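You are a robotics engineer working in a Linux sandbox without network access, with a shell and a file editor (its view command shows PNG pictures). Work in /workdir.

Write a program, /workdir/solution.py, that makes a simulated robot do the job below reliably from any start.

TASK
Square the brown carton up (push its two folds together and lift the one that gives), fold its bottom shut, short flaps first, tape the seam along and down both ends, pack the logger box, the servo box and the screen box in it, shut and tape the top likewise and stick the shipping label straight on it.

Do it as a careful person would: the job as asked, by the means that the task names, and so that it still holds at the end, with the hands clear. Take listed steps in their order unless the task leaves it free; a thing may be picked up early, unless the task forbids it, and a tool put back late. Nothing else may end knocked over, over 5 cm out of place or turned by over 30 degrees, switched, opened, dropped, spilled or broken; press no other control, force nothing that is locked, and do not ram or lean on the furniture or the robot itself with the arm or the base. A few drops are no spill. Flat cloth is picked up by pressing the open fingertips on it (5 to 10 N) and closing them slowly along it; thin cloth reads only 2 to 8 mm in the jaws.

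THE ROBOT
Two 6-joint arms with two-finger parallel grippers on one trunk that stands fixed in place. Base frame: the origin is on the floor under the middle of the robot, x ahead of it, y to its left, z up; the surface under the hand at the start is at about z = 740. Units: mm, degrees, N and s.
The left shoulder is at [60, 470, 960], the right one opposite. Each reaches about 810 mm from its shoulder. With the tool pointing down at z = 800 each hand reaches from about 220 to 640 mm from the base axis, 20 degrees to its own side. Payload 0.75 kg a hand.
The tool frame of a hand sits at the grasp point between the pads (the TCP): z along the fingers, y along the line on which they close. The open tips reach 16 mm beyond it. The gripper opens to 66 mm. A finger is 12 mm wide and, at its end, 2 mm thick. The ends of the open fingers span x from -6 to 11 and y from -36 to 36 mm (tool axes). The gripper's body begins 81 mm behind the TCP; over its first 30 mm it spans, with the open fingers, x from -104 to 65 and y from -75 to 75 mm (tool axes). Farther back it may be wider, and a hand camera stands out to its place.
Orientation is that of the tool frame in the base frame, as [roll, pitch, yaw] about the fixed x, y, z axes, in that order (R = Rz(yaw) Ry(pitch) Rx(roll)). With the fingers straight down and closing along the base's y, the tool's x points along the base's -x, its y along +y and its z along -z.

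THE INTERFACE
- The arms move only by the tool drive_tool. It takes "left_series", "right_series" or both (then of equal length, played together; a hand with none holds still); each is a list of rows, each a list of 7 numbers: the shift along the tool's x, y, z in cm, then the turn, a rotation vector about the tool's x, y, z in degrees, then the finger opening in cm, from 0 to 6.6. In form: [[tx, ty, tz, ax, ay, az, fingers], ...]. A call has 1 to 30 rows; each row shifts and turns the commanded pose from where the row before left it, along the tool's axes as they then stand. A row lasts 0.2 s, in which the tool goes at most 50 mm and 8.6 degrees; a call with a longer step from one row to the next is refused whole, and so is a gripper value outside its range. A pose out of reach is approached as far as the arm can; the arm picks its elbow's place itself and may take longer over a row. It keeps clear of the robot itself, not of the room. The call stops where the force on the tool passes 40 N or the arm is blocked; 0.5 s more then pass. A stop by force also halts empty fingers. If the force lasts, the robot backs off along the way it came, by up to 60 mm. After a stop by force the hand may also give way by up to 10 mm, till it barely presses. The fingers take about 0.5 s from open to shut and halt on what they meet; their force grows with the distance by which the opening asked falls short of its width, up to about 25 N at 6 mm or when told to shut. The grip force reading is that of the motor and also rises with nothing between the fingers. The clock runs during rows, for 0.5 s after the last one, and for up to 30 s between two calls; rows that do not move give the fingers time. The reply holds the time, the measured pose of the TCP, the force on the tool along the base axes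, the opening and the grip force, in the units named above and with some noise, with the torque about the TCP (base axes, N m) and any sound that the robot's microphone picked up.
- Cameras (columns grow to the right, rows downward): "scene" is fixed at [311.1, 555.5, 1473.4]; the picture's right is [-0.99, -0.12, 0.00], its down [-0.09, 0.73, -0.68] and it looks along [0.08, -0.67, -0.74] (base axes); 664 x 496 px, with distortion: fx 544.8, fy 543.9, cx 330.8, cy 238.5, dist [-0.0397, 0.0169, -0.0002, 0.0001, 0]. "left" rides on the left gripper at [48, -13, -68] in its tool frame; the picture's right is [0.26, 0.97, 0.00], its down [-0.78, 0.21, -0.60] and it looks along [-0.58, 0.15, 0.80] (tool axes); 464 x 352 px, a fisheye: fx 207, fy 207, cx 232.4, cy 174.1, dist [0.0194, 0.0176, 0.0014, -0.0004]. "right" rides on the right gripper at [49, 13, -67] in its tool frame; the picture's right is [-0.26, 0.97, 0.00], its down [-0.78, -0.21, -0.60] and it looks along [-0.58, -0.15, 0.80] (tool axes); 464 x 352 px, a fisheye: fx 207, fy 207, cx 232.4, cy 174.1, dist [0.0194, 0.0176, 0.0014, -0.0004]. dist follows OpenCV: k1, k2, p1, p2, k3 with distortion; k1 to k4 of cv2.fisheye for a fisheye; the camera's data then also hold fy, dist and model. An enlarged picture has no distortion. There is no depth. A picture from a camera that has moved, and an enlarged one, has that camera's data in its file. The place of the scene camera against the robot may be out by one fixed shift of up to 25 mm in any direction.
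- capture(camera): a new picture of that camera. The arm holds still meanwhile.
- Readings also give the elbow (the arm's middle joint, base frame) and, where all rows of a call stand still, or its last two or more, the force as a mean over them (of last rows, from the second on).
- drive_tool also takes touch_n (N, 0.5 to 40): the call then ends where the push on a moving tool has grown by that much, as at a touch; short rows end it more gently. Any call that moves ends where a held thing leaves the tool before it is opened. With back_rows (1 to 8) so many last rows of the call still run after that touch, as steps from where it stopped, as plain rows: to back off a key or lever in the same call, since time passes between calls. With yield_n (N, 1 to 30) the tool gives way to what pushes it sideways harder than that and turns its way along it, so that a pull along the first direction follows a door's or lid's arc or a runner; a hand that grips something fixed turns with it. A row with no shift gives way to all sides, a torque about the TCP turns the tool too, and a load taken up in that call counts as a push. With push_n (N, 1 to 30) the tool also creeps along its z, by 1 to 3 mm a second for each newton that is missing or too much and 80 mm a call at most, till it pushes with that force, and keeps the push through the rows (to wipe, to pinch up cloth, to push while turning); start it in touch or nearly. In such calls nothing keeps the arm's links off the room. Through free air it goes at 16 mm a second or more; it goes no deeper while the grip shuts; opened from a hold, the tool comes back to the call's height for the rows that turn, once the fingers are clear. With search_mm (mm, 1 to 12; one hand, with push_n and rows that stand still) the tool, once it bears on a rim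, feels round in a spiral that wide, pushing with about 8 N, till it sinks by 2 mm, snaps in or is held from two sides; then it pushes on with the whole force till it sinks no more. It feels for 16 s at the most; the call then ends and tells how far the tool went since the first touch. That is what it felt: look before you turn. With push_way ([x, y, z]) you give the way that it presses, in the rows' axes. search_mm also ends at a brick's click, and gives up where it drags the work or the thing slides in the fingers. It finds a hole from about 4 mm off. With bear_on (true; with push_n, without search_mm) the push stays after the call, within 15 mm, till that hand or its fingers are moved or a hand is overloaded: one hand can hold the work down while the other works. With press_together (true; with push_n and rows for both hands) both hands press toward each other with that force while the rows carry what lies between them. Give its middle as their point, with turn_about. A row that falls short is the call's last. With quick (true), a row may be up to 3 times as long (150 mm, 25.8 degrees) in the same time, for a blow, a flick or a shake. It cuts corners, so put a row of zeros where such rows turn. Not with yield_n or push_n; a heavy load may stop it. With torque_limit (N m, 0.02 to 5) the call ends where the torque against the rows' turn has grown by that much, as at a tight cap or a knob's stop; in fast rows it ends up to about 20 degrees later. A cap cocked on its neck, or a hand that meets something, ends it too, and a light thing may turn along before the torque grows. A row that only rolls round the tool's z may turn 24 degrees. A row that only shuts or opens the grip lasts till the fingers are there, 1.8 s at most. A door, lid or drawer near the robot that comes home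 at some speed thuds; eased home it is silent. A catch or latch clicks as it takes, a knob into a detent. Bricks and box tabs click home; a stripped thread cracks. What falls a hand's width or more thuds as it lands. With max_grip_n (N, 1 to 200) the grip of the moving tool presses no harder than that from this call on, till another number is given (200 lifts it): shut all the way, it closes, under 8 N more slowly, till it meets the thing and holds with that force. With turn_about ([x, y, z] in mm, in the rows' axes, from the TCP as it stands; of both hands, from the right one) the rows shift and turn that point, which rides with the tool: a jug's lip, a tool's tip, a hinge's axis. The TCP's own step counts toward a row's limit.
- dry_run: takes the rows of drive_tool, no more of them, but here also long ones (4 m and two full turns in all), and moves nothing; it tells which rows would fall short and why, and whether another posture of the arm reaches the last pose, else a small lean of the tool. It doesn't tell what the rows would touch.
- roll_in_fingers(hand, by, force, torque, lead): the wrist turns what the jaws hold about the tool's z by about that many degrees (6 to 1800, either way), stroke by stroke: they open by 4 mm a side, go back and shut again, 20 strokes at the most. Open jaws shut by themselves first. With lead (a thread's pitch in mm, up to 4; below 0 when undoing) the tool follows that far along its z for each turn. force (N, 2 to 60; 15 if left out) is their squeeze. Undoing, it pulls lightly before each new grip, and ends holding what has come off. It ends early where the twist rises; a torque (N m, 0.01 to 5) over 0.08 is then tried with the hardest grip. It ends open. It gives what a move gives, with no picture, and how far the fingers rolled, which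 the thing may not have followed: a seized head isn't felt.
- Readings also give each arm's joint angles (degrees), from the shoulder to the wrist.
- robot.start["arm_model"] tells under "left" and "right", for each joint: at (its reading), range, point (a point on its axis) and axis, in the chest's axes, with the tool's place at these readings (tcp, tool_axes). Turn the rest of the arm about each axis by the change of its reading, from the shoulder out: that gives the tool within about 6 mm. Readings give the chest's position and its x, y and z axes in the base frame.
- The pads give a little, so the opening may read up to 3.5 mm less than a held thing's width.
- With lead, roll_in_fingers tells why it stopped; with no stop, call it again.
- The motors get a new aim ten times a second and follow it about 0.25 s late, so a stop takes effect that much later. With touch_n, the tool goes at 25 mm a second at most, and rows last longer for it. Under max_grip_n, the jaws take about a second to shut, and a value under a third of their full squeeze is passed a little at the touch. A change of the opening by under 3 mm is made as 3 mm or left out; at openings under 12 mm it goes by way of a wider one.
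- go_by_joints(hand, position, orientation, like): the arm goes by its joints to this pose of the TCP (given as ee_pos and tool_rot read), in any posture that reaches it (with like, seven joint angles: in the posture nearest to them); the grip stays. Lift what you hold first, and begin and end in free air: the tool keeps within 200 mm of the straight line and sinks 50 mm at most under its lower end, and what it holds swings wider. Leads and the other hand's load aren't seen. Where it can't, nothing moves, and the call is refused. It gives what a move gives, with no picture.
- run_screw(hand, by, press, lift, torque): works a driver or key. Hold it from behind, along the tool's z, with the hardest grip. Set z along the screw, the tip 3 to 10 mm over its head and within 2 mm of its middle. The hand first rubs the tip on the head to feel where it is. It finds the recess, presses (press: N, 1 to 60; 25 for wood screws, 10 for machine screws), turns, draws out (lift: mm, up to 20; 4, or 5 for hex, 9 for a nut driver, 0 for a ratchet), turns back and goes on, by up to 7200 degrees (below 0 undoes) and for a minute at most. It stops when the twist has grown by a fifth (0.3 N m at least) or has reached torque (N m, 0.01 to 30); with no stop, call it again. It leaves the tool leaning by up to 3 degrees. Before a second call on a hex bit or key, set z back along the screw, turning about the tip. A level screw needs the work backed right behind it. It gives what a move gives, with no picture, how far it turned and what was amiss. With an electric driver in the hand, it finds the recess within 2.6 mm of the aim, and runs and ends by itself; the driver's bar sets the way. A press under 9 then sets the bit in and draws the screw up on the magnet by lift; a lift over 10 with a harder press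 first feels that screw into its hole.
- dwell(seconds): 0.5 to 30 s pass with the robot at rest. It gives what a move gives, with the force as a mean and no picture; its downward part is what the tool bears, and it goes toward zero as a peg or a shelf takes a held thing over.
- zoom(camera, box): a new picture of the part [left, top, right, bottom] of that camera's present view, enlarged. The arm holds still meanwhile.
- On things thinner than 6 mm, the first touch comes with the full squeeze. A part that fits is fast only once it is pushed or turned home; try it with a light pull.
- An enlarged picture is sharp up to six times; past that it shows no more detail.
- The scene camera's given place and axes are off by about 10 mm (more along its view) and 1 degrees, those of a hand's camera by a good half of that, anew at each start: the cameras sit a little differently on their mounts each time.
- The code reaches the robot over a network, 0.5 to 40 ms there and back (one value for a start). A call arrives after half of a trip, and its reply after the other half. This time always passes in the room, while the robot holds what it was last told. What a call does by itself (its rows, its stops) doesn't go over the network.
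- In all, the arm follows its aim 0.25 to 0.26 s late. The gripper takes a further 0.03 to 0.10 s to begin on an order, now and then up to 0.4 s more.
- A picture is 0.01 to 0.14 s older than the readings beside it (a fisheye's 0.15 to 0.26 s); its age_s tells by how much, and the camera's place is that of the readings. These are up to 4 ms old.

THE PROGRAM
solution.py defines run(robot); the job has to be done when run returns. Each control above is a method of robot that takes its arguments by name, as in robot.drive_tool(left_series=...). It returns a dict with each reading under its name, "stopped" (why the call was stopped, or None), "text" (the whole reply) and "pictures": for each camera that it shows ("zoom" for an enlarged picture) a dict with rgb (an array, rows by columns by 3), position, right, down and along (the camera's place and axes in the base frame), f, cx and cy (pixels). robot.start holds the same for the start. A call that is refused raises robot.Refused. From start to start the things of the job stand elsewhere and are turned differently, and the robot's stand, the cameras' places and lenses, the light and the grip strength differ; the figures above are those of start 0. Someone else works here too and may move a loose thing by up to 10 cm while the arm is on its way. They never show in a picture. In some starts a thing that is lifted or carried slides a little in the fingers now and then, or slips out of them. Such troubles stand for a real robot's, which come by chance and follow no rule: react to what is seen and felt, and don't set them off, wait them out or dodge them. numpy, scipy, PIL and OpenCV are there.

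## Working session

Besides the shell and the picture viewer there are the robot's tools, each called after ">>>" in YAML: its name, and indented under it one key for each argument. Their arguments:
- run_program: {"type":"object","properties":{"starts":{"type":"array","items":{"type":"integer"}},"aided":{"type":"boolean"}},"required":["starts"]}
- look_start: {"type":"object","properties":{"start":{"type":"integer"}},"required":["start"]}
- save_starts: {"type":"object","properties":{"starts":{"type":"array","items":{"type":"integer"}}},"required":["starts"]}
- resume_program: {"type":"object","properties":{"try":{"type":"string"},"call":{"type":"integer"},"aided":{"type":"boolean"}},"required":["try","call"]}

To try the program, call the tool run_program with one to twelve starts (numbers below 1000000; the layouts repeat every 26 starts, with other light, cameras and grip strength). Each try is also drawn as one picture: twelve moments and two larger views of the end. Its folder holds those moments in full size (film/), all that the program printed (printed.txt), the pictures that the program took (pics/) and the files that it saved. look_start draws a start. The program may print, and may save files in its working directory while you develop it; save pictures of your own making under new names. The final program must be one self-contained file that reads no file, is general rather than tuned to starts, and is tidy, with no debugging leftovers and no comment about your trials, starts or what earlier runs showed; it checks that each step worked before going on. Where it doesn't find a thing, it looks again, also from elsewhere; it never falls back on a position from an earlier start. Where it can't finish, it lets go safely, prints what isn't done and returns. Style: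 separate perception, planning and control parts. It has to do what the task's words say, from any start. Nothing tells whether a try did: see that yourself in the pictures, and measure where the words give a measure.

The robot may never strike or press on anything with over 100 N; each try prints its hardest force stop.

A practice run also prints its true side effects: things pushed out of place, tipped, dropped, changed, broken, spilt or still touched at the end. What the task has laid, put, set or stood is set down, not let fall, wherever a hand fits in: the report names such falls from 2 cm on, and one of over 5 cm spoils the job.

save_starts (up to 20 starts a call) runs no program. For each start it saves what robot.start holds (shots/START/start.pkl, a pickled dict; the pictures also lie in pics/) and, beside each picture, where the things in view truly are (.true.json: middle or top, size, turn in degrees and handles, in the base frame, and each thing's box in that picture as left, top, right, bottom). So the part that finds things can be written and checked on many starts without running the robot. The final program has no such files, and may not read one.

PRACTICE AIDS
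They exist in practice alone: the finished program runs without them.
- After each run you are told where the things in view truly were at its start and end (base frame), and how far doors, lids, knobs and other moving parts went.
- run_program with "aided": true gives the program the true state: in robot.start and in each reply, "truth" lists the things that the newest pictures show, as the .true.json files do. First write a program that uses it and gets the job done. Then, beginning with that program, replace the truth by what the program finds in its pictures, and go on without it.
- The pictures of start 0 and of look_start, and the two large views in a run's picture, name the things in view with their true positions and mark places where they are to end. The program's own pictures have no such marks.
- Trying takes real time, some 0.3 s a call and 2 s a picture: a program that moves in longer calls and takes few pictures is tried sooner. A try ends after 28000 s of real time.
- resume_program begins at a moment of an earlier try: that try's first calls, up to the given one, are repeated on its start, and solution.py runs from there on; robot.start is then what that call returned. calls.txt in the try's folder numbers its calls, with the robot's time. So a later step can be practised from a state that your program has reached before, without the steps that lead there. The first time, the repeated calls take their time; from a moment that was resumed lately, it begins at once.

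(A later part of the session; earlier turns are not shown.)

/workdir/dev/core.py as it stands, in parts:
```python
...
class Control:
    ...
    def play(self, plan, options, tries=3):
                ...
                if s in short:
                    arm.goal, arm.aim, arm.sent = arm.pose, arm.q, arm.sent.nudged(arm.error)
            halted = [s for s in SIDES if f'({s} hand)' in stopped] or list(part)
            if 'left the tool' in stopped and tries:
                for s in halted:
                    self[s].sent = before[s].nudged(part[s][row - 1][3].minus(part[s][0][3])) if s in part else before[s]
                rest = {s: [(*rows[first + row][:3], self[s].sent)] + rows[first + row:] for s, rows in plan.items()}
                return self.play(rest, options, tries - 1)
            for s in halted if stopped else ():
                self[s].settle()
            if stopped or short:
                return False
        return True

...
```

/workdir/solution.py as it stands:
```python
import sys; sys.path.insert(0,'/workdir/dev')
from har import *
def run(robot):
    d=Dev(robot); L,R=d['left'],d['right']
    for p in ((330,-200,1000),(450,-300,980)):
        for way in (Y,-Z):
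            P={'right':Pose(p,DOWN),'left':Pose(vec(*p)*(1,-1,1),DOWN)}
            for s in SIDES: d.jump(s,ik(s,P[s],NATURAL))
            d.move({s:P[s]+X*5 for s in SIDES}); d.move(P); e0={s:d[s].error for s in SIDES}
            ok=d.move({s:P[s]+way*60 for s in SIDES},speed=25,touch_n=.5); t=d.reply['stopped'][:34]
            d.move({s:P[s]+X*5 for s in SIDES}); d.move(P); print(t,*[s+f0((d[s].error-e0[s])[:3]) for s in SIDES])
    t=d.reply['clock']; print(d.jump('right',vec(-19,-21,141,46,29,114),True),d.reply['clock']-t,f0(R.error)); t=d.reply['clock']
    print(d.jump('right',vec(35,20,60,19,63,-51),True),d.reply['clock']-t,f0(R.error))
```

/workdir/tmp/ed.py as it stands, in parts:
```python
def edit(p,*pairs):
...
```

```bash
cd /workdir && sed -n 621,910p dev/job2.py; cat dev/har.py; cat build.py
```

```text
            raise Failed('the tape does not stick all along')

    def shut_long_flaps(self):
        """Fold both long flaps down and leave the left hand on them."""
        upright = axes(-Z, x=-Y)
        pin = lambda angle, off=0: finger(flap_point(-1, angle, 55, -50, off), across(40), -2)
        hook = lambda angle, off=0: finger(flap_point(1, angle, 59, 80, off), upright, 18 * upright[0, 1])
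        top = self.approach({'left': [pin(45, 20) + Z * 100, pin(45), pin(90), weight(-45, -50)], 'right': [hook(0, 10) + Z * 100, hook(0), hook(45), hook(90)]},
                            {'left': 0, 'right': 36})
        near, far = self.scene['carton'].state[[4, 6]]
        self.move({'left': top @ pin(min(near, 45), 14), 'right': top @ hook(0, 10) + Z * 30})
        self.trim(*SIDES)
        self.follow({'left': [top @ pin(angle) for angle in range(45, 91, 15)]}, speed=40)
        self.move({'left': None}, push={'left': (-8 * Z, TIP)}, wait=1, relax=False)
        self.show('pinned'); self.flaps() #dbg
        self.move({'right': top @ hook(0, 10)}, speed=60)
        self.follow({'right': [top @ hook(angle) for angle in range(0, 91, 10)]}, speed=50)
        self.move({'right': None}, push={'right': (-8 * Z, TIP)}, wait=1, relax=False)
        self.show('both'); self.flaps() #dbg
        self.ease('left')
        self.move({'left': top @ pin(90, 30)}, speed=60)
        self.move({'left': top @ weight(-120, -50, 25)}, grip={'left': 66}, speed=100)
        self.weigh_down(top, -50)
        self.ease('right')
        self.move({'right': [self['right'].goal + Z * 40, self['right'].goal + Z * 130 + top.R[:, 0] * 90]}, speed=80)
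        self.scene['carton'].state[4:] = 90
        self.show('left only'); self.flaps() #dbg
        self.scene.track('carton', self.look_from('right', top.p, 20, 300, 55), doubt=.3)
        self.compare('carton') #dbg

    def weigh_down(self, top, a):
        self.move({'left': top @ weight(-45, a, 15)}, speed=100)
        self.trim('left')
        self.move({'left': top @ weight(-45, a)}, speed=30, relax=False)
        self.move({'left': None}, push={'left': (-20 * Z, RAIL)}, wait=1, relax=False)

    def gun_place(self):
        return stand(self.scene['tape gun'].state, TABLE + 29)

    def take_gun(self):
        arm = self['right']
        for _ in range(3):
            tilt, skew = plan_gun(self.gun_place(), [*ROOM, *self.scene.blocks('tape gun')])
            self.log('gun grasp', tilt, skew) #dbg
            self.enter('right', [self.gun_place() @ gun_grasp(tilt, skew) + Z * z for z in (110, 0)], 44, bends=[90])
            if self.still_there('tape gun', 'right', doubt=.3):
                break
            self.locate('tape gun', ['right'])
        self.gun_home = self.gun_home or self.gun_place()
        self.gun_grasp, grasp = gun_grasp(tilt, skew), self.gun_place() @ gun_grasp(tilt, skew)
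        self.move({'right': grasp + Z * 45})
        self.trim('right')
        self.move({'right': grasp}, speed=50)
        self.trim('right')
        self.fingers(8, most=14, right=0)
        self.show('gripped', 'right'); self.log(arm.squeeze) #dbg
        if not 18 < arm.gap < 28:
            raise Failed('the fingers miss the tape gun')
        self.gun, self.swing = gun_grasp(54).inv(), 54 - tilt
        arm.load = (.33, self.gun.at(25, -5, 0))
        self.move({'right': [self.hanging(self.gun_place(), self.swing) + Z * z for z in (0, 15)]}, speed=40)
        self.fingers(3, most=200, right=0)
        self.log(arm.squeeze) #dbg
        self.move({'right': grasp + Z * 200}, speed=100)
        self.see_gun()

    def hanging(self, place, angle):
        """The hand over the gun's place when the gun, with its nose on the table, has swung by that angle."""
        return place @ (self.gun_grasp + 190 * vec(1 - cosd(angle), 0, sind(angle)))

    def see_gun(self):
        """Measure how the gun sits in the fingers."""
        arm, view = self['right'], self.look('right')
        view.free = view.field
        gun = Thing(partial(held_gun_shape, view.tool, self.gun), np.zeros(6), (6, 1, 6, 3, 10, 5))
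        share = fit([view], [gun], (40, 30, 20, 12, 8, 5, 3, 2), slop=SLOP / 100)[0]
        self.log('  gun', gun.state, 'share', share, 'gap', arm.gap) #dbg
        if share < .4 or not 18 < arm.gap < 28:
            raise Failed('the tape gun is not in the hand')
        self.gun = Pose().nudged(gun.state) @ self.gun
        self.held['right'] = [(*self.gun.at(point), radius) for point, radius in (((38, 9, 0), 60), (ROLLER, 28), ((-135, -17, 0), 25))]
        self.peek() #dbg

    def roll(self, top, *steps, force=0 * Z, speed=50):
        """Lead the gun's roller through (along, height, pitch), pressing with a force given in the opening's axes."""
        arm = self['right']
        if not self.move({'right': [top @ rolling(*step) @ self.gun.inv() for step in steps]},
                         push={'right': (top.R @ force, self.gun.at(ROLLER))}, speed=speed, relax=not force.any()):
            raise Failed('the tape gun is stopped')
        self.log('roll', vec(*steps[-1]), force, 'e', arm.error[:3] @ top.R, arm.error[3:] @ top.R, 'F', arm.force @ top.R, 'M', arm.moment @ arm.pose.R * 10, 'gap', arm.gap) #dbg

    def hover(self, top, *step):
        """Bring the roller exactly to a place in free air."""
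        self.see_gun()
        self.roll(top, step)
        self.trim('right')

    def press_wall(self, top, a, z, pitch):
        """Press the roller on an end wall, as hard as the fingers bear; the wrist's torque tells the force."""
        arm, inward, push = self['right'], -np.sign(a) * Y, WALL_FORCE
        twist = lambda: arm.moment @ arm.pose.R[:, 2] * 1000 / self.gun.at(ROLLER)[0]
        free = twist()
        self.roll(top, (a, z, pitch), speed=30)
        for _ in range(4):
            self.roll(top, (a, z, pitch), (a, z, pitch), force=inward * push)
            missing = WALL_FORCE - abs(twist() - free)
            self.log('missing', missing) #dbg
            if missing < .7 or arm.gap > 23.2:
                break
            push += min(missing, 3)
        return inward * push

    def tape(self, leg):
        """Roll tape up the far end, along the seam and down the near end, while the left hand keeps the carton down."""
        left, right, top = self['left'], self['right'], self.opening()
        roller = lambda: top.local((right.pose @ self.gun).at(ROLLER))
        way = [(162, 20, 78), (140, -leg, 84), (-110, 15, 79), (-130, -leg, 32)]
        self.enter('right', [top @ rolling(*step) @ self.gun.inv() for step in way], bends=[90])
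        self.roll(top, way[1], speed=100)
        self.hover(top, 133, -leg, 84)
        force = self.press_wall(top, 125, -leg, 84)
        self.roll(top, (125, -3, 84), force=force)
        self.peek() #dbg
        self.roll(top, (132, -3, 84), (132, -3, 84), (132, 26, 79))
        self.hover(top, 108, 24, 79)
        self.roll(top, (108, 13.3, 79), (108, 13.3, 79), force=-16 * Z, speed=20)
        if roller()[2] < 5:
            raise Failed('the roller misses the seam')
        self.roll(top, (45, 13.3, 79), force=-16 * Z)
        self.peek() #dbg
        left.ease()
        self.move({'left': top @ weight(-45, -50, 25)}, speed=50)
        self.move({'left': [top @ weight(-165, -50, 30), top @ weight(-165, 40, 30)]}, speed=120)
        self.roll(top, (-100, 13.3, 79), force=-16 * Z)
        self.weigh_down(top, 40)
        self.see_gun()
        self.roll(top, (-112, 13.3, 79), force=-16 * Z, speed=25)
        self.peek() #dbg
        self.roll(top, (-108, 24, 79), (-108, 24, 79), (-134, 20, 55), (-136, 5, 32))
        self.hover(top, -133, -4, 32)
        force = self.press_wall(top, -125, -4, 32)
        self.peek() #dbg
        self.roll(top, (-125, 10 - leg, 32), force=force)
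        self.peek() #dbg
        for pitch in (46, 52, 58, 64):
            self.roll(top, (-125, 10 - leg, pitch), force=force * .7)
            if 'snap' in self.reply['text']:
                break
        self.roll(top, (-128, 10 - leg, 50), (-145, 15 - leg, 48), (-150, 70, 55), speed=100)
        left.ease()
        self.move({'left': top @ weight(-45, 40, 70)}, speed=100)
        self.park('left')

    def tape_holds(self):
        top = self.opening()
        way, far = atand(top.R[1, 1], top.R[0, 1]), top.at(0, 113, -20)
        views = self.look_from('right', far, way + 134, 250, 32, -25) or self.look_from('right', far, way + 120, 280, 50, -25)
        views += self.look_from('left', top.at(0, -60, -10), way - 15, 320, 45) + self.look_from('left', top.p, way - 60, 300, 55)
        placed = self.scene.track('carton', views, WIDE, doubt=.3)
        seen = taped(views, self.opening())
        self.log('tape', ''.join('?#.'[int(k)] for k in seen[::5]), len(views), self.scene['carton'].share) #dbg
        near, seam, far = seen[25:48], seen[60:-60], seen[-48:-25]
        return placed and min(near.mean(), seam.mean()) > .6 and np.mean(far < 0) < .2 and np.sum(seam < 0) < 13

    def return_gun(self):
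        arm, descent = self['right'], lambda place: [place @ self.gun_grasp + Z * z for z in (200, 0)]
        home = max((self.gun_place().toward(self.gun_home, share) for share in (1, .5, 0)),
                   key=lambda place: min(10, posture('right', descent(place), bends=[90])[0]))
        hanging = partial(self.hanging, home)
        self.enter('right', descent(home), bends=[90])
        self.move({'right': hanging(self.swing) + Z * 15}, speed=100)
        self.trim('right')
        self.move({'right': [hanging(self.swing * k / 2) for k in (2, 1, 0)]}, speed=40)
        arm.load, self.held['right'], self.gun = (0, Z), (), None
        self.move({'right': None})
        self.fingers(right=44)
        self.move({'right': hanging(0) + Z * 130}, speed=100)
        self.scene['tape gun'].state = flat(home)
        if not self.scene.track('tape gun', [self.look('right')], WIDE):
            self.locate('tape gun')
        self.compare('tape gun') #dbg

    def pack(self, name):
        plan = lambda: not self.fallen(name) and plan_packing(name, self.box(name), self.opening(), self.scene.blocks(name, 'carton'))
        self.carry(desk(self.opening().p[2]), 2.5)
        for _ in range(4):
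            if not (way := plan()):
                self.stage(lambda n: n == name and not plan(), WORK)
                continue
            placed = self.carry_box(name, way)
            if self.in_carton(name, way) or (placed and not self.scene.find(name, self.look_over())):
                self.scene.known.discard(name)
                return
            self.locate(name)
        raise Failed(f'the {name} does not go into the carton')

    def in_carton(self, name, way):
        """Whether the hand sees the box where it was to be put."""
        box = lying_box(name, flat(way.end), way.end.p[2] - way.size[2] / 2)
        share = fit([self.look(way.side)], [box], (10, 6, 4, 3, 2), around=[self.scene['carton']], doubt=.5)[0]
        self.log('  in carton', box.state - flat(way.end), share); self.compare(name); self.flaps() #dbg
        return share > .3

    def take_label(self):
        self.park('left')
        self.locate('label', ['right'])
        self.compare('label') #dbg
        end = stand(self.scene['label'].state, TABLE + 75) @ Pose(-40 * X)
        skew = plan_label(end, [*ROOM, *self.scene.blocks('label')])
        grasp = lambda back=0, z=0: end @ label_grasp(skew, 13, back, z)
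        self.log('skew', skew) #dbg
        self.enter('right', [grasp(30, 60), grasp(), grasp(0, 100)], 24)
        self.move({'right': grasp(30)})
        self.trim('right')
        self.move({'right': grasp()}, speed=40)
        self.trim('right')
        self.fingers(5, right=0)
        self.label = label_grasp(skew).inv()
        self.move({'right': [grasp(0, 12), grasp(20, 60), grasp(40, 110)]}, speed=60)

    def see_label(self, frame):
        """Shift, turn and droop of the label against this frame, as the left hand sees them together with the carton; or None."""
        for way in (-70, -40):
            views = self.look_from('left', frame.at(40, 0, -10), way, 260, 52)
            label = Thing(partial(loose_label_shape, frame), (0, 0, 0, 10, 5), (5, 5, 6, 15, 10))
            self.scene.track('carton', views, doubt=.1)
            share = fit(views, [label], WIDE, slop=SLOP / 100)[0]
            self.log('  label', label.state, 'share', share) #dbg
            if share > SURE:
                return label.state

    def dab(self, x, a):
        """Press a point of the label with the left fingertips."""
        left, top = self['left'], self.opening()
        left.ease()
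        if left.pose.p[2] < top.p[2] + 30:
            self.move({'left': left.goal + Z * 15}, speed=60)
        self.move({'left': top @ dabbing(x, a, 12)}, speed=80)
        self.trim('left', tries=1)
        self.move({'left': top @ dabbing(x, a)}, push={'left': (-9 * Z, TIP)}, speed=30, wait=3, relax=False)

    def lay_label(self):
        """Lay the label's free end on the carton, press it there and let go of the other."""
        self.locate_carton()
        self.carry(bench(self.opening().p[2]))
        if not self.label:
            self.take_label()
        lay = lambda *step: self.opening() @ laying(*step) @ self.label.inv()
        way = [(-32, 50, 10), (-34, 38, 12), (-38, 22, 20), (-41, 10, 25)]
        self.held['right'] = [(*self.label.at(45, 0, -10), 55)]
        self.enter('right', [lay(-32, 90, 10)] + [lay(*step) for step in way])
        self.held['right'] = ()
        self.move({'right': lay(-32, 60, 10)}, speed=40)
        self.trim('right')
        seen = self.see_label(self['right'].pose @ self.label)
        self.label = None if seen is None else self.label @ stand(seen, 0)
        if not self.label:
            raise Failed('the label is not in the hand')
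        for step in way:
            self.move({'right': lay(*step)}, speed=40)
            self.trim('right', tries=1)
        self.enter('left', [self.opening() @ dabbing(0, a, z) for a, z in ((50, 80), (38, 0), (-38, 0))], 0)
        self.dab(0, 38)
        self.dab(0, 8)
        self.move({'right': lay(-41, 12, 25)}, grip={'right': 10}, wait=3)
        self.move({'right': [lay(-64, 12, 25), lay(-70, 30, 25)]}, speed=30)
        self.move({'right': lay(-80, 100, 25)}, speed=80)
        self.label = None

    def press_label(self):
        """Press the label down all over, and see that it lies flat and straight."""
        top = self.opening()
        self.park('right')
        if self['left'].pose.p[2] > top.p[2] + 30:
            self.enter('left', [top @ dabbing(0, a, z) for a, z in ((0, 80), (38, 0), (-38, 0))], 0)
        for x, a in ((0, -38), (-26, -45), (26, -45), (26, 0), (26, 45), (-26, 45), (-26, 0)):
            self.dab(x, a)
        self.ease('left')
        self.move({'left': [self['left'].goal + Z * 15, top @ dabbing(-60, 0, 110)]})
        seen = self.see_label(top @ laying(-40, 0, 0))
        self.label_truth(top) #dbg
        if seen is None or np.abs(seen[2:]).max() > 8:
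            raise Failed('the label does not lie flat and straight')
        self.park('left')


def run(robot):
    undone = Job(robot).work()
    print('Not done: ' + '; '.join(undone) if undone else 'The carton is packed, taped and labelled.')
"""development harness: logs, truth, resume"""
import pickle, glob, os, time, traceback, sys
from job2 import *
np.set_printoptions(precision=1, suppress=True, linewidth=220)
def f0(a): return '['+' '.join(f'{x:.0f}' for x in a)+']'
def f1(a): return '['+' '.join(f'{x:.1f}' for x in a)+']'
TN={'label':'shipping label','tape gun':'red tape gun'}
WALLS=('front','right','back','left')
class Dev(Job):
    def __init__(s,robot):
        s.n=0; s.truth={}; s.fresh=set(); s.at=0; s.f=open('log.txt','a',buffering=1); s.t0=time.time()
        if robot.start.get('clock',1)>1:
            s.robot,s.reply=robot,robot.start; best=1e9
            st=os.getcwd().split('_start')[-1].split('_')[0]
            for f in sorted(glob.glob(f'/workdir/runs/*_start{st}/key_*.pkl'),key=os.path.getmtime)[-150:]:
                k=pickle.load(open(f,'rb')); d=abs(k[0]-s.reply['clock'])*.02+np.abs(k[1]-s.key()).sum()*.1
                if d<=best: best,g=d,f
            s.__dict__.update(pickle.load(open(g.replace('key_','state_'),'rb')))
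            for a in s.arms.values(): a.read(robot.start)
            s.log('resumed',g,round(best,2))
        else: super().__init__(robot)
        s.upd(robot.start)
    def key(s): return np.r_[s.reply['left_ee_pos'],s.reply['right_ee_pos']]
    def save(s,tag):
        s.log('SAVED',tag,'call',s.n)
        pickle.dump((s.reply['clock'],s.key()),open(f'key_{tag}.pkl','wb'))
        pickle.dump({k:v for k,v in s.__dict__.items() if k not in('robot','reply','f','t0')},open(f'state_{tag}.pkl','wb'))
    def log(s,*a): print(f"[{s.n} {s.reply['clock']:.0f}s]",*[f1(x) if isinstance(x,np.ndarray) and x.ndim==1 else f'{x:.2f}' if isinstance(x,float) else x for x in a],file=s.f)
    def upd(s,r):
        if r.get('truth'): s.fresh={t['name'] for t in r['truth']}
        for t in r.get('truth',[]) or []: s.truth[t['name']]=t
    def call(s,name,**k):
        try: r=super().call(name,**k)
        except Failed as e: s.log('REFUSED',name,str(e)[24:150]); raise
        s.n+=1; s.upd(r)
        if r.get('stopped'):
            s.log('STOP',name,r['stopped'].replace('the force on the tool passed its limit','force').split('(the readings')[0].split(';')[0][:90])
            if 'left the' not in r['stopped']: s.show('  at'); s.log('  q',s['left'].q,s['right'].q)
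        for l in r['text'].split('\n'):
            if any(w in l for w in('sound','heard','microph','short','out of reach')): s.log('>>',l[:160])
        return r
    def look(s,side):
        v=super().look(side); v.n=s.n
        with open('views.pkl','ab') as f: pickle.dump(dict(n=s.n,side=side,raw=cv2.imencode('.png',v.raw)[1],q=v.q,gap=v.gap,other=v.other,truth={n:s.truth[n] for n in s.fresh},
              things={n:(t.shape,t.state.copy(),t.spread.copy(),t.level,t.turns) for n,t in s.scene.things.items()}),f)
        return v
    def keep(s,tag,x): pickle.dump(s.eyes,open('eyes.pkl','wb')); s.log(*[f'{h} {f1(s[h].errors)} {f1(s.eyes[h].shift)}' for h in SIDES])
    def show(s,tag='',*hs): s.log(tag,*[f'| {h[0].upper()} {f0(s[h].pose.p)} e{f0(s[h].error)} F{f0(s[h].force)} g{s[h].gap:.0f}' for h in hs or SIDES])
    def now(s,n): return s.truth.get('brown carton '+n,{}).get('now',np.nan)
    def true_carton(s):
        T={n:s.truth[n] for n in s.fresh}
        nm=[('brown carton' if (w,p)==('front','wall') else f'brown carton {w} {p}') for w in WALLS for p in('wall','bottom flap','top flap')]
        th=[T[n]['now'] if 'back' not in n else 180-T[n]['now'] for n in nm[3::3] if n in T]
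        if not th or sum(n in T for n in nm)<4: return None,'?'
        fl=[T.get(n,{}).get('now',0) for n in nm[1::3]+nm[2::3]]
        S=carton_slabs(th[0],fl); A=np.array([x[0].p for x,n in zip(S,nm) if n in T]); B=np.array([T[n]['centre'] for n in nm if n in T])
        R=Rotation.align_vectors(B-B.mean(0),A-A.mean(0))[0].as_matrix(); P=Pose(B.mean(0)-R@A.mean(0),R)
        g=lambda L:' '.join(f"{T[n]['now']:.0f}" if n in T else '-' for n in L)
        fw=P.at(-75*cosd(th[0]),0,-75*sind(th[0]))
        return P,f"c{f1(P.p)} fw{f0(fw)} u{atand(R[1,0],R[0,0]):.1f}/{R[2,0]:.2f} vz{R[2,1]:.2f} th{th[0]:.1f} bot {g(nm[1::3])} top {g(nm[2::3])}"
    def flaps(s):
        if s.truth:
            if not any('carton' in n for n in s.fresh): s.call('capture',camera='scene')
            s.log('   true',s.true_carton()[1])
    def compare(s,name):
        t=s.scene[name]; k=s.truth.get(TN.get(name,name)); tr=''
        if name=='carton': tr=s.true_carton()[1] if s.truth else ''
        elif k:
            yaw=k['yaw']+(90 if name=='label' or (name in BOXES and k['size'][1]>k['size'][0]) else 0)
            tr=f"err {f1(np.r_[t.state[:2]-k['centre'][:2],wrap(t.state[2]-yaw,360 if name=='tape gun' else 180)])} z{k['centre'][2]:.0f} t{k.get('tilt')}"+('' if TN.get(name,name) in s.fresh else ' (old)')
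        s.log('  see',name,t.state,f'share {t.share:.2f}',tr)
    def in_hand(s,name,side):
        k=s.truth.get(TN.get(name,name))
        if k: s.log('  in hand',name,s[side].pose.local(vec(*k['centre'])),'tilt',k.get('tilt'),'gap',s[side].gap,'' if TN.get(name,name) in s.fresh else '(old)')
    def peek(s):
        if not s.truth: return
        v=s.look('right'); v.free=v.field; t=Thing(partial(held_gun_shape,v.tool,s.gun),np.zeros(6),(6,2,6,3,10,8)); fit([v],[t],(40,30,20,12,8,5,3,2),slop=SLOP/100)
        s.call('capture',camera='scene')
        J=Pose().nudged(t.state)@s.gun; G=s.opening().inv()@s['right'].pose@J; h=J.R[:,0]
        s.log(f"   gun d{f0(t.state)} pv{atand(h[2],h[0]):.0f} roller{f0(G.at(ROLLER))} ph{atand(-G.R[2,0],G.R[1,0]):.0f} axis{f0(np.degrees(G.R[1:,2]))}",s.true_carton()[1])
    def zoom(s):
        if not s.truth: return
        p=s.call('capture',camera='scene')['pictures']['scene']
        q=np.c_[p['right'],p['down'],p['along']].T@(s.opening().p-p['position']); u,v=q[:2]/q[2]*p['f']+(p['cx'],p['cy'])
        try: s.call('zoom',camera='scene',box=[max(0,int(u-110)),max(0,int(v-85)),min(660,int(u+110)),min(490,int(v+80))])
        except Failed: pass
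    def label_truth(s,top):
        if s.truth:
            s.call('capture',camera='scene'); t=s.truth['shipping label']; P=s.true_carton()[0]
            s.log('label',P.local(vec(*t['centre'])),'yaw',wrap(t['yaw']-atand(P.R[1,0],P.R[0,0]),90),t['tilt'],t['foot_top_z'])
    def go(s,last=99):
        steps=s.steps(); ok='ok'
        try:
            while s.at<min(last,len(steps)):
                s.log('=====',steps[s.at][0]); e=s.attempt(steps[s.at][1])
                if e: raise e
                s.at+=1; s.save(s.at)
        except Failed as e: ok=f'FAILED {steps[s.at][0]}: {e}'; s.log(ok)
        except Exception: ok='CRASH '+traceback.format_exc()[-300:]; s.log(traceback.format_exc())
        print(ok,'retries',open('log.txt').read().count('RETRY'),f"| {s.n} calls {s.reply['clock']:.0f}s sim {time.time()-s.t0:.0f}s real")
"""joins the dev modules into solution.py (or the file named)"""
import re,sys
head='''"""Squares up a flat carton, shuts and tapes its bottom, packs three boxes, shuts and tapes its top and labels it.

Units are millimetres, degrees and newtons. The parts, in order: geometry, control, perception, planning, the job."""
import re
from contextlib import suppress
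from functools import cache, partial
from itertools import chain as chained, islice, product

import cv2
import numpy as np
from scipy.ndimage import map_coordinates, uniform_filter1d
from scipy.spatial.transform import Rotation
'''
def body(n):
    L=[l for l in open(f'/workdir/dev/{n}.py').read().split('\n') if not l.rstrip().endswith('#dbg') and not re.match(r'(from|import) |""".*"""$',l)]
    return '\n'.join(L).strip('\n')
bar=lambda t:'\n\n\n# '+f'{t} '.ljust(110,'-')+'\n\n'
core=body('core'); i=core.index('SAG, GIVE =')
out=head.rstrip('\n')+bar('Geometry and kinematics')+core[:i].rstrip()+'\n\n\n'+body('plan')+bar('Control')+core[i:]+bar('Perception')+body('see')+bar('Planning')+body('ways')+bar('The job')+body('job2')+'\n'
open(sys.argv[1] if sys.argv[1:] else '/workdir/solution.py','w').write(out); print(out.count('\n'),'lines')
```

```bash
cd /workdir && python - <<'E'
import sys; sys.path.insert(0,'tmp')
from ed import edit
edit('dev/core.py',("""            for s in halted if stopped else ():
""","""            for s in {*halted, *part} if stopped else ():
"""))
E
cat tmp/F; cat dev/plan.py
```

```text
cd /workdir; python tmp/fake2.py 0 1 2 3 4 5 6 7 8 9 10 11 12 > tmp/f_a.txt 2>&1 & python tmp/fake2.py 13 14 15 16 17 18 19 20 21 22 23 24 25 > tmp/f_b.txt 2>&1; wait
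cat tmp/f_a.txt tmp/f_b.txt | python -c "
import sys,re
for l in sys.stdin:
    print(l.split()[0], ' | '.join(m for m in re.findall(r'(?:log|ser|scr) off[^=]*=\d+|push \w+ \w+|left \[.*?\]',l) if 'h185' not in m).replace('from','').replace(' room',''), l[l.index('FAILED'):].strip() if 'FAILED' in l else '')
"
from core import *

HAND_BALLS = np.array([(0, 30, 0, 18), (0, -30, 0, 18), (0, 0, 0, 18), (0, 32, -45, 32), (0, -32, -45, 32), (0, 55, -90, 28), (0, -55, -90, 28),
                       (0, 0, -90, 35), (-88, 0, -122, 40), (-45, 0, -125, 30), (45, 0, -88, 32), (0, 0, -150, 42), (0, 0, -200, 45)], float)


FINGER = np.array([(x, y, z) for xs, ys, z in (((-4, 9), (0, 2), 16), ((-10, 14), (1, 8), 1), ((-15, 18), (1, 14), -14), ((-21, 23), (2, 20), -29),
                                               ((-28, 28), (4, 28), -52)) for x in xs for y in ys], float)
BODY = np.array([(x, y, z) for xs, ys, zs in (((-8, 8), range(-75, 76, 25), (-71,)), ((-22, 22), range(-75, 76, 25), (-83, -106)),
                                              ((42, 65), (-24, 0, 24), (-76, -100)), ((-104, -80, -55), (-25, 0, 25), (-92,)),
                                              ((-116, -72), (-25, 0, 25), (-125, -146)), ((-35, 30), (-28, 28), (-150, -200)))
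                 for x in xs for y in ys for z in zs], float)


def hand_points(pose, gap):
    """Points on the outline of a hand, as balls without a radius."""
    one = FINGER + Y * gap / 2
    points = pose.at(np.vstack([one, one * vec(1, -1, 1), BODY]))
    return np.c_[points, np.zeros(len(points))]


def balls(side, q, held=()):
    """Balls (x, y, z, radius) that cover the hand, what it holds and the arm."""
    tool, points, _ = chain(side, q)
    S, elbow, wrist = points[1:4]
    hand = np.vstack([HAND_BALLS, *held])
    arm = [(*(wrist + (elbow - wrist) * t), 42) for t in (.2, .4, .6, .8, 1)] + [(*(elbow + (S - elbow) * t), 48) for t in (.2, .4)]
    return np.vstack([np.c_[tool.at(hand[:, :3]), hand[:, 3]], arm])


def depth(points, block):
    """Distance of points from a block (pose, half size); below zero inside it."""
    d = np.abs(block[0].local(points)) - block[1]
    return np.linalg.norm(np.maximum(d, 0), axis=1) + np.minimum(d.max(1), 0)


def clearance(mine, blocks, other=None):
    gaps = [(depth(mine[:, :3], b) - mine[:, 3]).min() for b in blocks]
    if other is not None:
        gaps.append((np.linalg.norm(mine[:, None, :3] - other[:, :3], axis=2) - mine[:, 3:] - other[:, 3]).min())
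    return min(gaps)


def route(side, start, end, blocks, other, held=(), margin=30):
    """Joint angles to pass through from start to end, clear of the blocks and of the other arm's balls."""
    room = lambda q: clearance(balls(side, q, held), blocks, other)
    weights = vec(3, 2.5, 2, 1, 1, .6)
    far = lambda a, b: norm((a - b) * weights)
    usable = lambda q: q[2] > 40 and room(q) > margin and ik(side, fk(side, q), q) is not None and norm(ik(side, fk(side, q), q) - q) < 1
    tight = [(q, room(q) - 2) for q in (start, end)]

    def free(a, b):
        shares = np.linspace(0, 1, int(far(a, b) / 12) + 3)[1:-1]
        for t in sorted(shares, key=lambda t: abs(t - .5) % .25):
            q = a + (b - a) * t
            if room(q) < min(margin, *(least + far(q, at) / 3 for at, least in tight)):
                return False
        return True

    if free(start, end):
        return [end]
    rng, found = np.random.default_rng(0), []
    for n in range(1500):
        shares = np.sort(rng.uniform(-.1, 1.1, 1 + (n > 300)))
        vias = [np.clip(start + (end - start) * t + rng.normal(size=6) * min(45, 15 + n / 10), LIMITS[0] + 8, LIMITS[1] - 8) for t in shares]
        path = [start, *vias, end]
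        length = sum(far(a, b) for a, b in zip(path, path[1:]))
        if all(length < f[0] for f in found) and all(map(usable, vias)) and all(free(a, b) for a, b in zip(path, path[1:])):
            found.append((length, path[1:]))
        if found and n > 120:
            return found[-1][1]
    raise Failed(f'there is no free way for the {side} arm')


def hops(side, start, end):
    """A straight way of the joints, split till the tool keeps near a straight line in each part."""
    a, b = fk(side, start).p, fk(side, end).p
    between = [(fk(side, start + (end - start) * t).p, a + (b - a) * t) for t in (.25, .5, .75)]
    if all(norm(p - line) < 110 and p[2] > min(a[2], b[2]) - 25 for p, line in between) and np.abs(end - start).max() < 150:
        return [end]
    middle = (start + end) / 2
    return hops(side, start, middle) + hops(side, middle, end)


ROOM = [(Pose((500, 0, TABLE - 100)), vec(1000, 1500, 100)), (Pose((-140, 0, 733)), vec(300, 700, 100)),
        (Pose((1040, 0, 900)), vec(300, 1500, 250))]
```

>>> run_program:
  starts: [0]

```text
start 0: the program ran to its end; ended at 48 s after 32 calls; force stops 0; side effects: none; picture: runs/121_start0/film.png
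truly, at the start (base frame, mm): brown carton middle [324.0, -44.0, 742.0], turned -94.0 degrees; logger box middle [542.0, 143.0, 760.0], turned -27.0 degrees; brown carton inside top [284.0, -41.0, 818.0], turned -94.0 degrees; servo box middle [605.0, -196.0, 757.0], turned 141.0 degrees; screen box middle [520.0, -31.0, 755.0], turned 75.0 degrees; shipping label middle [539.0, -321.0, 815.0], turned -87.0 degrees; brown carton back top flap middle [396.0, -200.0, 751.0], turned to 0.0 degrees (shut 90.0, open 0.0); brown carton back wall middle [312.0, -194.0, 751.0], turned to 178.0 degrees (shut 90.0, open 0.0); brown carton back bottom flap middle [229.0, -187.0, 751.0], turned to 0.0 degrees (shut 90.0, open 0.0); brown carton front top flap middle [407.0, -51.0, 742.0], turned to 0.0 degrees (shut 90.0, open 0.0); label feeder middle [565.0, -320.0, 777.0], turned -87.0 degrees; brown carton left top flap middle [406.0, -15.0, 748.0], turned to 0.0 degrees (shut 90.0, open 0.0); brown carton left wall middle [327.0, -9.0, 748.0], turned to 2.0 degrees (shut 90.0, open 0.0); brown carton front bottom flap middle [240.0, -38.0, 742.0], turned to 0.0 degrees (shut 90.0, open 0.0); brown carton left bottom flap middle [247.0, -3.0, 748.0], turned to 0.0 degrees (shut 90.0, open 0.0); red tape gun middle [458.0, -501.0, 769.0], turned 3.0 degrees
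truly, at the end (base frame, mm): logger box middle [542.0, 143.0, 760.0], turned -27.0 degrees; brown carton inside top [284.0, -41.0, 818.0], turned -94.0 degrees; servo box middle [605.0, -196.0, 757.0], turned 141.0 degrees; screen box middle [520.0, -31.0, 755.0], turned 75.0 degrees; shipping label middle [539.0, -321.0, 815.0], turned -87.0 degrees; yellow cloth middle [577.0, 343.0, 763.0], its own corners [[670.0, 352.0, 741.0], [631.0, 289.0, 741.0], [522.0, 301.0, 741.0], [547.0, 438.0, 750.0]], 22% lying open; brown carton left top flap middle [406.0, -15.0, 748.0], turned to 0.0 degrees (shut 90.0, open 0.0); brown carton front top flap middle [407.0, -51.0, 742.0], turned to 0.0 degrees (shut 90.0, open 0.0); brown carton back top flap middle [396.0, -200.0, 751.0], turned to 0.0 degrees (shut 90.0, open 0.0); brown carton left wall middle [327.0, -9.0, 748.0], turned to 2.0 degrees (shut 90.0, open 0.0); label feeder middle [565.0, -320.0, 777.0], turned -87.0 degrees; brown carton back wall middle [312.0, -194.0, 751.0], turned to 178.0 degrees (shut 90.0, open 0.0); brown carton left bottom flap middle [247.0, -3.0, 748.0], turned to 0.0 degrees (shut 90.0, open 0.0); carton leaflet middle [792.0, 33.0, 873.0], turned -89.0 degrees
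truly, parts that move: brown carton back top flap turns from 90 (shut) to 0 (open) degrees: 0 at the start, 0 to 0 on the way, 0 at the end; brown carton back wall turns from 90 (shut) to 0 (open) degrees: 178 at the start, 178 to 178 on the way, 178 at the end; brown carton back bottom flap turns from 90 (shut) to 0 (open) degrees: 0 at the start, 0 to 0 on the way, 0 at the end; brown carton front top flap turns from 90 (shut) to 0 (open) degrees: 0 at the start, 0 to 0 on the way, 0 at the end; brown carton left top flap turns from 90 (shut) to 0 (open) degrees: 0 at the start, 0 to 0 on the way, 0 at the end; brown carton left wall turns from 90 (shut) to 0 (open) degrees: 2 at the start, 2 to 2 on the way, 2 at the end; brown carton front bottom flap turns from 90 (shut) to 0 (open) degrees: 0 at the start, 0 to 0 on the way, 0 at the end; brown carton left bottom flap turns from 90 (shut) to 0 (open) degrees: 0 at the start, 0 to 0 on the way, 0 at the end
stopped in row 1 (left hand): the  left[-1 1 0] right[-3 2 -0]
stopped in row 1 (left hand): the  left[-0 1 1] right[-2 -0 2]
stopped in row 1 (left hand): the  left[0 -0 -1] right[-2 3 1]
stopped in row 1 (left hand): the  left[-3 1 -0] right[-2 -0 -1]
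True 7.900000000000002 [-1 -1 -2 0 1 -0]
True 11.600000000000001 [1 0 -1 -0 0 0]
```

```bash
cd /workdir && python build.py && python -c "import solution" && (python -m pyflakes solution.py 2>/dev/null | head); grep -n "self.log\|self.show\|self.peek\|#" solution.py | grep -v "^[0-9]*:# [A-Z]" | head
```

```text
2182 lines
```

>>> run_program:
  starts: [1058,1050,1049,1060]

```text
start 1058: the program ran to its end; ended at 1310 s after 881 calls; force stops 0; side effects: none; picture: runs/122_start1058/film.png
truly, at the start (base frame, mm): brown carton middle [341.0, -55.0, 742.0], turned -80.0 degrees; logger box middle [324.0, 138.0, 760.0], turned 53.0 degrees; brown carton inside top [302.0, -62.0, 818.0], turned -80.0 degrees; servo box middle [438.0, 222.0, 757.0], turned -1.0 degrees; screen box middle [613.0, -155.0, 755.0], turned 171.0 degrees; shipping label middle [580.0, -280.0, 815.0], turned -90.0 degrees; brown carton left wall middle [335.0, -21.0, 748.0], turned to 2.0 degrees (shut 90.0, open 0.0); brown carton left top flap middle [413.0, -6.0, 748.0], turned to 0.0 degrees (shut 90.0, open 0.0); brown carton left bottom flap middle [256.0, -35.0, 748.0], turned to 0.0 degrees (shut 90.0, open 0.0); brown carton front top flap middle [424.0, -40.0, 742.0], turned to 0.0 degrees (shut 90.0, open 0.0); brown carton front bottom flap middle [259.0, -70.0, 742.0], turned to 0.0 degrees (shut 90.0, open 0.0); brown carton back bottom flap middle [286.0, -218.0, 751.0], turned to 0.0 degrees (shut 90.0, open 0.0); brown carton back wall middle [368.0, -203.0, 751.0], turned to 178.0 degrees (shut 90.0, open 0.0); brown carton back top flap middle [451.0, -187.0, 751.0], turned to 0.0 degrees (shut 90.0, open 0.0); red tape gun middle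 [408.0, -457.0, 769.0], turned 3.0 degrees; label feeder middle [606.0, -280.0, 777.0], turned -90.0 degrees
truly, at the end (base frame, mm): brown carton middle [404.0, 39.0, 787.0], turned -13.0 degrees; shipping label middle [380.0, -69.0, 835.0], turned -102.0 degrees; red tape gun middle [411.0, -451.0, 769.0], turned 7.0 degrees; brown carton back wall middle [374.0, -111.0, 787.0], turned to 91.4 degrees (shut 90.0, open 0.0); yellow cloth middle [577.0, 392.0, 763.0], its own corners [[670.0, 402.0, 741.0], [631.0, 339.0, 741.0], [522.0, 351.0, 741.0], [547.0, 488.0, 750.0]], 22% lying open; brown carton back top flap middle [382.0, -74.0, 833.0], turned to 90.2 degrees (shut 90.0, open 0.0); label feeder middle [606.0, -280.0, 777.0], turned -90.0 degrees; brown carton left top flap middle [317.0, -19.0, 829.0], turned to 89.9 degrees (shut 90.0, open 0.0); brown carton back bottom flap middle [382.0, -74.0, 742.0], turned to 90.0 degrees (shut 90.0, open 0.0); brown carton front top flap middle [396.0, 2.0, 833.0], turned to 90.2 degrees (shut 90.0, open 0.0); brown carton left wall middle [280.0, -12.0, 787.0], turned to 88.6 degrees (shut 90.0, open 0.0)
truly, parts that move: brown carton left wall turns from 90 (shut) to 0 (open) degrees: 2 at the start, 2 to 135 on the way, 88.6 at the end; brown carton left top flap turns from 90 (shut) to 0 (open) degrees: 0 at the start, 0 to 92.9 on the way, 89.9 at the end; brown carton left bottom flap turns from 90 (shut) to 0 (open) degrees: 0 at the start, 0 to 94.1 on the way, 89.7 at the end; brown carton front top flap turns from 90 (shut) to 0 (open) degrees: 0 at the start, -3.6 to 90.3 on the way, 90.2 at the end; brown carton front bottom flap turns from 90 (shut) to 0 (open) degrees: 0 at the start, 0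 to 90.3 on the way, 90 at the end; brown carton back bottom flap turns from 90 (shut) to 0 (open) degrees: 0 at the start, -2 to 90.3 on the way, 90 at the end; brown carton back wall turns from 90 (shut) to 0 (open) degrees: 178 at the start, 45 to 178 on the way, 91.4 at the end; brown carton back top flap turns from 90 (shut) to 0 (open) degrees: 0 at the start, -1.8 to 90.3 on the way, 90.2 at the end
The carton is packed, taped and labelled.

start 1050: the program ran to its end; ended at 1327 s after 887 calls; force stops 0; side effects: none; picture: runs/122_start1050/film.png
truly, at the start (base frame, mm): brown carton middle [343.0, -50.0, 742.0], turned -76.0 degrees; logger box middle [611.0, 100.0, 760.0], turned 110.0 degrees; brown carton inside top [304.0, -60.0, 818.0], turned -76.0 degrees; servo box middle [590.0, -210.0, 757.0], turned -102.0 degrees; screen box middle [599.0, -88.0, 755.0], turned 175.0 degrees; shipping label middle [621.0, -350.0, 815.0], turned -83.0 degrees; brown carton left wall middle [334.0, -16.0, 748.0], turned to 2.0 degrees (shut 90.0, open 0.0); brown carton left top flap middle [412.0, 3.0, 748.0], turned to 0.0 degrees (shut 90.0, open 0.0); brown carton left bottom flap middle [256.0, -36.0, 748.0], turned to 0.0 degrees (shut 90.0, open 0.0); brown carton front top flap middle [424.0, -30.0, 742.0], turned to 0.0 degrees (shut 90.0, open 0.0); brown carton front bottom flap middle [261.0, -71.0, 742.0], turned to 0.0 degrees (shut 90.0, open 0.0); brown carton back wall middle [379.0, -196.0, 751.0], turned to 178.0 degrees (shut 90.0, open 0.0); brown carton back bottom flap middle [298.0, -216.0, 751.0], turned to 0.0 degrees (shut 90.0, open 0.0); brown carton back top flap middle [460.0, -175.0, 751.0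], turned to 0.0 degrees (shut 90.0, open 0.0); red tape gun middle [454.0, -506.0, 769.0], turned 3.0 degrees; label feeder middle [646.0, -347.0, 777.0], turned -83.0 degrees
truly, at the end (base frame, mm): brown carton middle [402.0, 41.0, 787.0], turned -15.0 degrees; shipping label middle [371.0, -66.0, 835.0], turned -106.0 degrees; red tape gun middle [459.0, -509.0, 769.0], turned 2.0 degrees; brown carton back wall middle [364.0, -108.0, 787.0], turned to 90.5 degrees (shut 90.0, open 0.0); yellow cloth middle [577.0, 342.0, 763.0], its own corners [[670.0, 352.0, 741.0], [631.0, 289.0, 741.0], [522.0, 301.0, 741.0], [547.0, 438.0, 750.0]], 22% lying open; brown carton back top flap middle [374.0, -71.0, 833.0], turned to 90.1 degrees (shut 90.0, open 0.0); brown carton right top flap middle [454.0, -53.0, 829.0], turned to 89.8 degrees (shut 90.0, open 0.0); brown carton left top flap middle [312.0, -15.0, 829.0], turned to 89.8 degrees (shut 90.0, open 0.0); label feeder middle [646.0, -347.0, 777.0], turned -83.0 degrees; brown carton back bottom flap middle [374.0, -71.0, 742.0], turned to 90.0 degrees (shut 90.0, open 0.0); brown carton front top flap middle [392.0, 4.0, 833.0], turned to 90.1 degrees (shut 90.0, open 0.0); brown carton right wall middle [491.0, -62.0, 787.0], turned to 89.5 degrees (shut 90.0, open 0.0); brown carton left wall middle [275.0, -5.0, 787.0], turned to 89.5 degrees (shut 90.0, open 0.0)
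truly, parts that move: brown carton left wall turns from 90 (shut) to 0 (open) degrees: 2 at the start, 2 to 135 on the way, 89.5 at the end; brown carton left top flap turns from 90 (shut) to 0 (open) degrees: 0 at the start, 0 to 93.2 on the way, 89.8 at the end; brown carton left bottom flap turns from 90 (shut) to 0 (open) degrees: 0 at the start, 0 to 93.9 on the way, 89.7 at the end; brown carton front top flap turns from 90 (shut) to 0 (open) degrees: 0 at the start, -2.3 to 90.3 on the way, 90.1 at the end; brown carton front bottom flap turns from 90 (shut) to 0 (open) degrees: 0 at the start, 0 to 90.3 on the way, 90 at the end; brown carton back wall turns from 90 (shut) to 0 (open) degrees: 178 at the start, 45 to 178 on the way, 90.5 at the end; brown carton back bottom flap turns from 90 (shut) to 0 (open) degrees: 0 at the start, -1.9 to 90.3 on the way, 90 at the end; brown carton back top flap turns from 90 (shut) to 0 (open) degrees: 0 at the start, -1.9 to 90.3 on the way, 90.1 at the end
The carton is packed, taped and labelled.

start 1049: the program ran to its end; ended at 1365 s after 933 calls; force stops 0; side effects: none; picture: runs/122_start1049/film.png
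truly, at the start (base frame, mm): brown carton middle [415.0, -55.0, 742.0], turned -90.0 degrees; logger box middle [611.0, 29.0, 760.0], turned -148.0 degrees; brown carton inside top [375.0, -55.0, 818.0], turned -90.0 degrees; servo box middle [583.0, 161.0, 757.0], turned 103.0 degrees; screen box middle [674.0, -129.0, 755.0], turned -108.0 degrees; shipping label middle [630.0, -280.0, 815.0], turned -90.0 degrees; brown carton back bottom flap middle [331.0, -205.0, 751.0], turned to 0.0 degrees (shut 90.0, open 0.0); brown carton back wall middle [415.0, -205.0, 751.0], turned to 178.0 degrees (shut 90.0, open 0.0); brown carton left bottom flap middle [335.0, -20.0, 748.0], turned to 0.0 degrees (shut 90.0, open 0.0); brown carton back top flap middle [499.0, -205.0, 751.0], turned to 0.0 degrees (shut 90.0, open 0.0); brown carton left wall middle [415.0, -20.0, 748.0], turned to 2.0 degrees (shut 90.0, open 0.0); brown carton front bottom flap middle [331.0, -55.0, 742.0], turned to 0.0 degrees (shut 90.0, open 0.0); brown carton left top flap middle [495.0, -20.0, 748.0], turned to 0.0 degrees (shut 90.0, open 0.0); red tape gun middle [449.0, -446.0, 769.0], turned 10.0 degrees; brown carton front top flap middle [499.0, -55.0, 742.0], turned to 0.0 degrees (shut 90.0, open 0.0); label feeder middle [656.0, -280.0, 777.0], turned -90.0 degrees
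truly, at the end (base frame, mm): brown carton middle [399.0, 38.0, 787.0], turned -13.0 degrees; shipping label middle [374.0, -70.0, 835.0], turned -104.0 degrees; red tape gun middle [453.0, -443.0, 769.0], turned 13.0 degrees; brown carton back wall middle [368.0, -112.0, 787.0], turned to 91.9 degrees (shut 90.0, open 0.0); brown carton back top flap middle [377.0, -75.0, 833.0], turned to 90.1 degrees (shut 90.0, open 0.0); yellow cloth middle [627.0, 392.0, 763.0], its own corners [[720.0, 402.0, 741.0], [681.0, 339.0, 741.0], [572.0, 351.0, 741.0], [597.0, 488.0, 750.0]], 22% lying open; brown carton right top flap middle [455.0, -55.0, 829.0], turned to 89.8 degrees (shut 90.0, open 0.0); brown carton left top flap middle [312.0, -19.0, 829.0], turned to 89.8 degrees (shut 90.0, open 0.0); label feeder middle [656.0, -280.0, 777.0], turned -90.0 degrees; brown carton front top flap middle [391.0, 1.0, 833.0], turned to 90.2 degrees (shut 90.0, open 0.0); brown carton right wall middle [493.0, -63.0, 787.0], turned to 88.1 degrees (shut 90.0, open 0.0); brown carton left wall middle [275.0, -11.0, 787.0], turned to 88.1 degrees (shut 90.0, open 0.0)
truly, parts that move: brown carton back bottom flap turns from 90 (shut) to 0 (open) degrees: 0 at the start, -1.6 to 90.3 on the way, 90 at the end; brown carton back wall turns from 90 (shut) to 0 (open) degrees: 178 at the start, 45 to 178 on the way, 91.9 at the end; brown carton left bottom flap turns from 90 (shut) to 0 (open) degrees: 0 at the start, 0 to 100.9 on the way, 89.7 at the end; brown carton back top flap turns from 90 (shut) to 0 (open) degrees: 0 at the start, -1.9 to 90.3 on the way, 90.1 at the end; brown carton left wall turns from 90 (shut) to 0 (open) degrees: 2 at the start, 2 to 135 on the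 way, 88.1 at the end; brown carton front bottom flap turns from 90 (shut) to 0 (open) degrees: 0 at the start, 0 to 90.3 on the way, 90 at the end; brown carton left top flap turns from 90 (shut) to 0 (open) degrees: 0 at the start, 0 to 92.5 on the way, 89.8 at the end; brown carton front top flap turns from 90 (shut) to 0 (open) degrees: 0 at the start, -2.3 to 90.3 on the way, 90.2 at the end
The carton is packed, taped and labelled.

start 1060: the program ran to its end; ended at 1364 s after 915 calls; force stops 0; side effects: none; picture: runs/122_start1060/film.png
truly, at the start (base frame, mm): brown carton middle [283.0, -27.0, 742.0], turned -87.0 degrees; logger box middle [581.0, -31.0, 760.0], turned -145.0 degrees; brown carton inside top [243.0, -29.0, 818.0], turned -87.0 degrees; servo box middle [449.0, 152.0, 757.0], turned -84.0 degrees; screen box middle [583.0, 135.0, 755.0], turned 21.0 degrees; shipping label middle [564.0, -253.0, 815.0], turned -79.0 degrees; brown carton back wall middle [289.0, -177.0, 751.0], turned to 178.0 degrees (shut 90.0, open 0.0); brown carton back bottom flap middle [206.0, -181.0, 751.0], turned to 0.0 degrees (shut 90.0, open 0.0); brown carton left wall middle [281.0, 8.0, 748.0], turned to 2.0 degrees (shut 90.0, open 0.0); brown carton front bottom flap middle [199.0, -31.0, 742.0], turned to 0.0 degrees (shut 90.0, open 0.0); brown carton back top flap middle [373.0, -173.0, 751.0], turned to 0.0 degrees (shut 90.0, open 0.0); brown carton left bottom flap middle [201.0, 4.0, 748.0], turned to 0.0 degrees (shut 90.0, open 0.0); brown carton front top flap middle [367.0, -23.0, 742.0], turned to 0.0 degrees (shut 90.0, open 0.0); brown carton left top flap middle [361.0, 11.0, 748.0], turned to 0.0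 degrees (shut 90.0, open 0.0)
truly, at the end (base frame, mm): brown carton middle [400.0, 44.0, 787.0], turned -11.0 degrees; shipping label middle [377.0, -65.0, 835.0], turned -102.0 degrees; red tape gun middle [531.0, -463.0, 769.0], turned 19.0 degrees; yellow cloth middle [577.0, 342.0, 763.0], its own corners [[670.0, 352.0, 741.0], [631.0, 289.0, 741.0], [522.0, 301.0, 741.0], [547.0, 438.0, 750.0]], 22% lying open; brown carton back wall middle [371.0, -107.0, 787.0], turned to 90.2 degrees (shut 90.0, open 0.0); brown carton back top flap middle [378.0, -69.0, 833.0], turned to 90.1 degrees (shut 90.0, open 0.0); label feeder middle [589.0, -248.0, 777.0], turned -79.0 degrees; brown carton left top flap middle [313.0, -17.0, 829.0], turned to 89.8 degrees (shut 90.0, open 0.0); brown carton right top flap middle [458.0, -45.0, 829.0], turned to 89.8 degrees (shut 90.0, open 0.0); brown carton front top flap middle [392.0, 7.0, 833.0], turned to 90.1 degrees (shut 90.0, open 0.0); brown carton left wall middle [275.0, -10.0, 787.0], turned to 89.8 degrees (shut 90.0, open 0.0)
truly, parts that move: brown carton back wall turns from 90 (shut) to 0 (open) degrees: 178 at the start, 45 to 178 on the way, 90.2 at the end; brown carton back bottom flap turns from 90 (shut) to 0 (open) degrees: 0 at the start, -2 to 90.3 on the way, 90 at the end; brown carton left wall turns from 90 (shut) to 0 (open) degrees: 2 at the start, 2 to 135 on the way, 89.8 at the end; brown carton front bottom flap turns from 90 (shut) to 0 (open) degrees: 0 at the start, 0 to 90.3 on the way, 90 at the end; brown carton back top flap turns from 90 (shut) to 0 (open) degrees: 0 at the start, -1.7 to 90.3 on the way, 90.1 at the end; brown carton left bottom flap turns from 90 (shut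) to 0 (open) degrees: 0 at the start, 0 to 93.8 on the way, 89.7 at the end; brown carton front top flap turns from 90 (shut) to 0 (open) degrees: 0 at the start, -4.5 to 90.3 on the way, 90.1 at the end; brown carton left top flap turns from 90 (shut) to 0 (open) degrees: 0 at the start, 0 to 93.2 on the way, 89.8 at the end
The carton is packed, taped and labelled.
```

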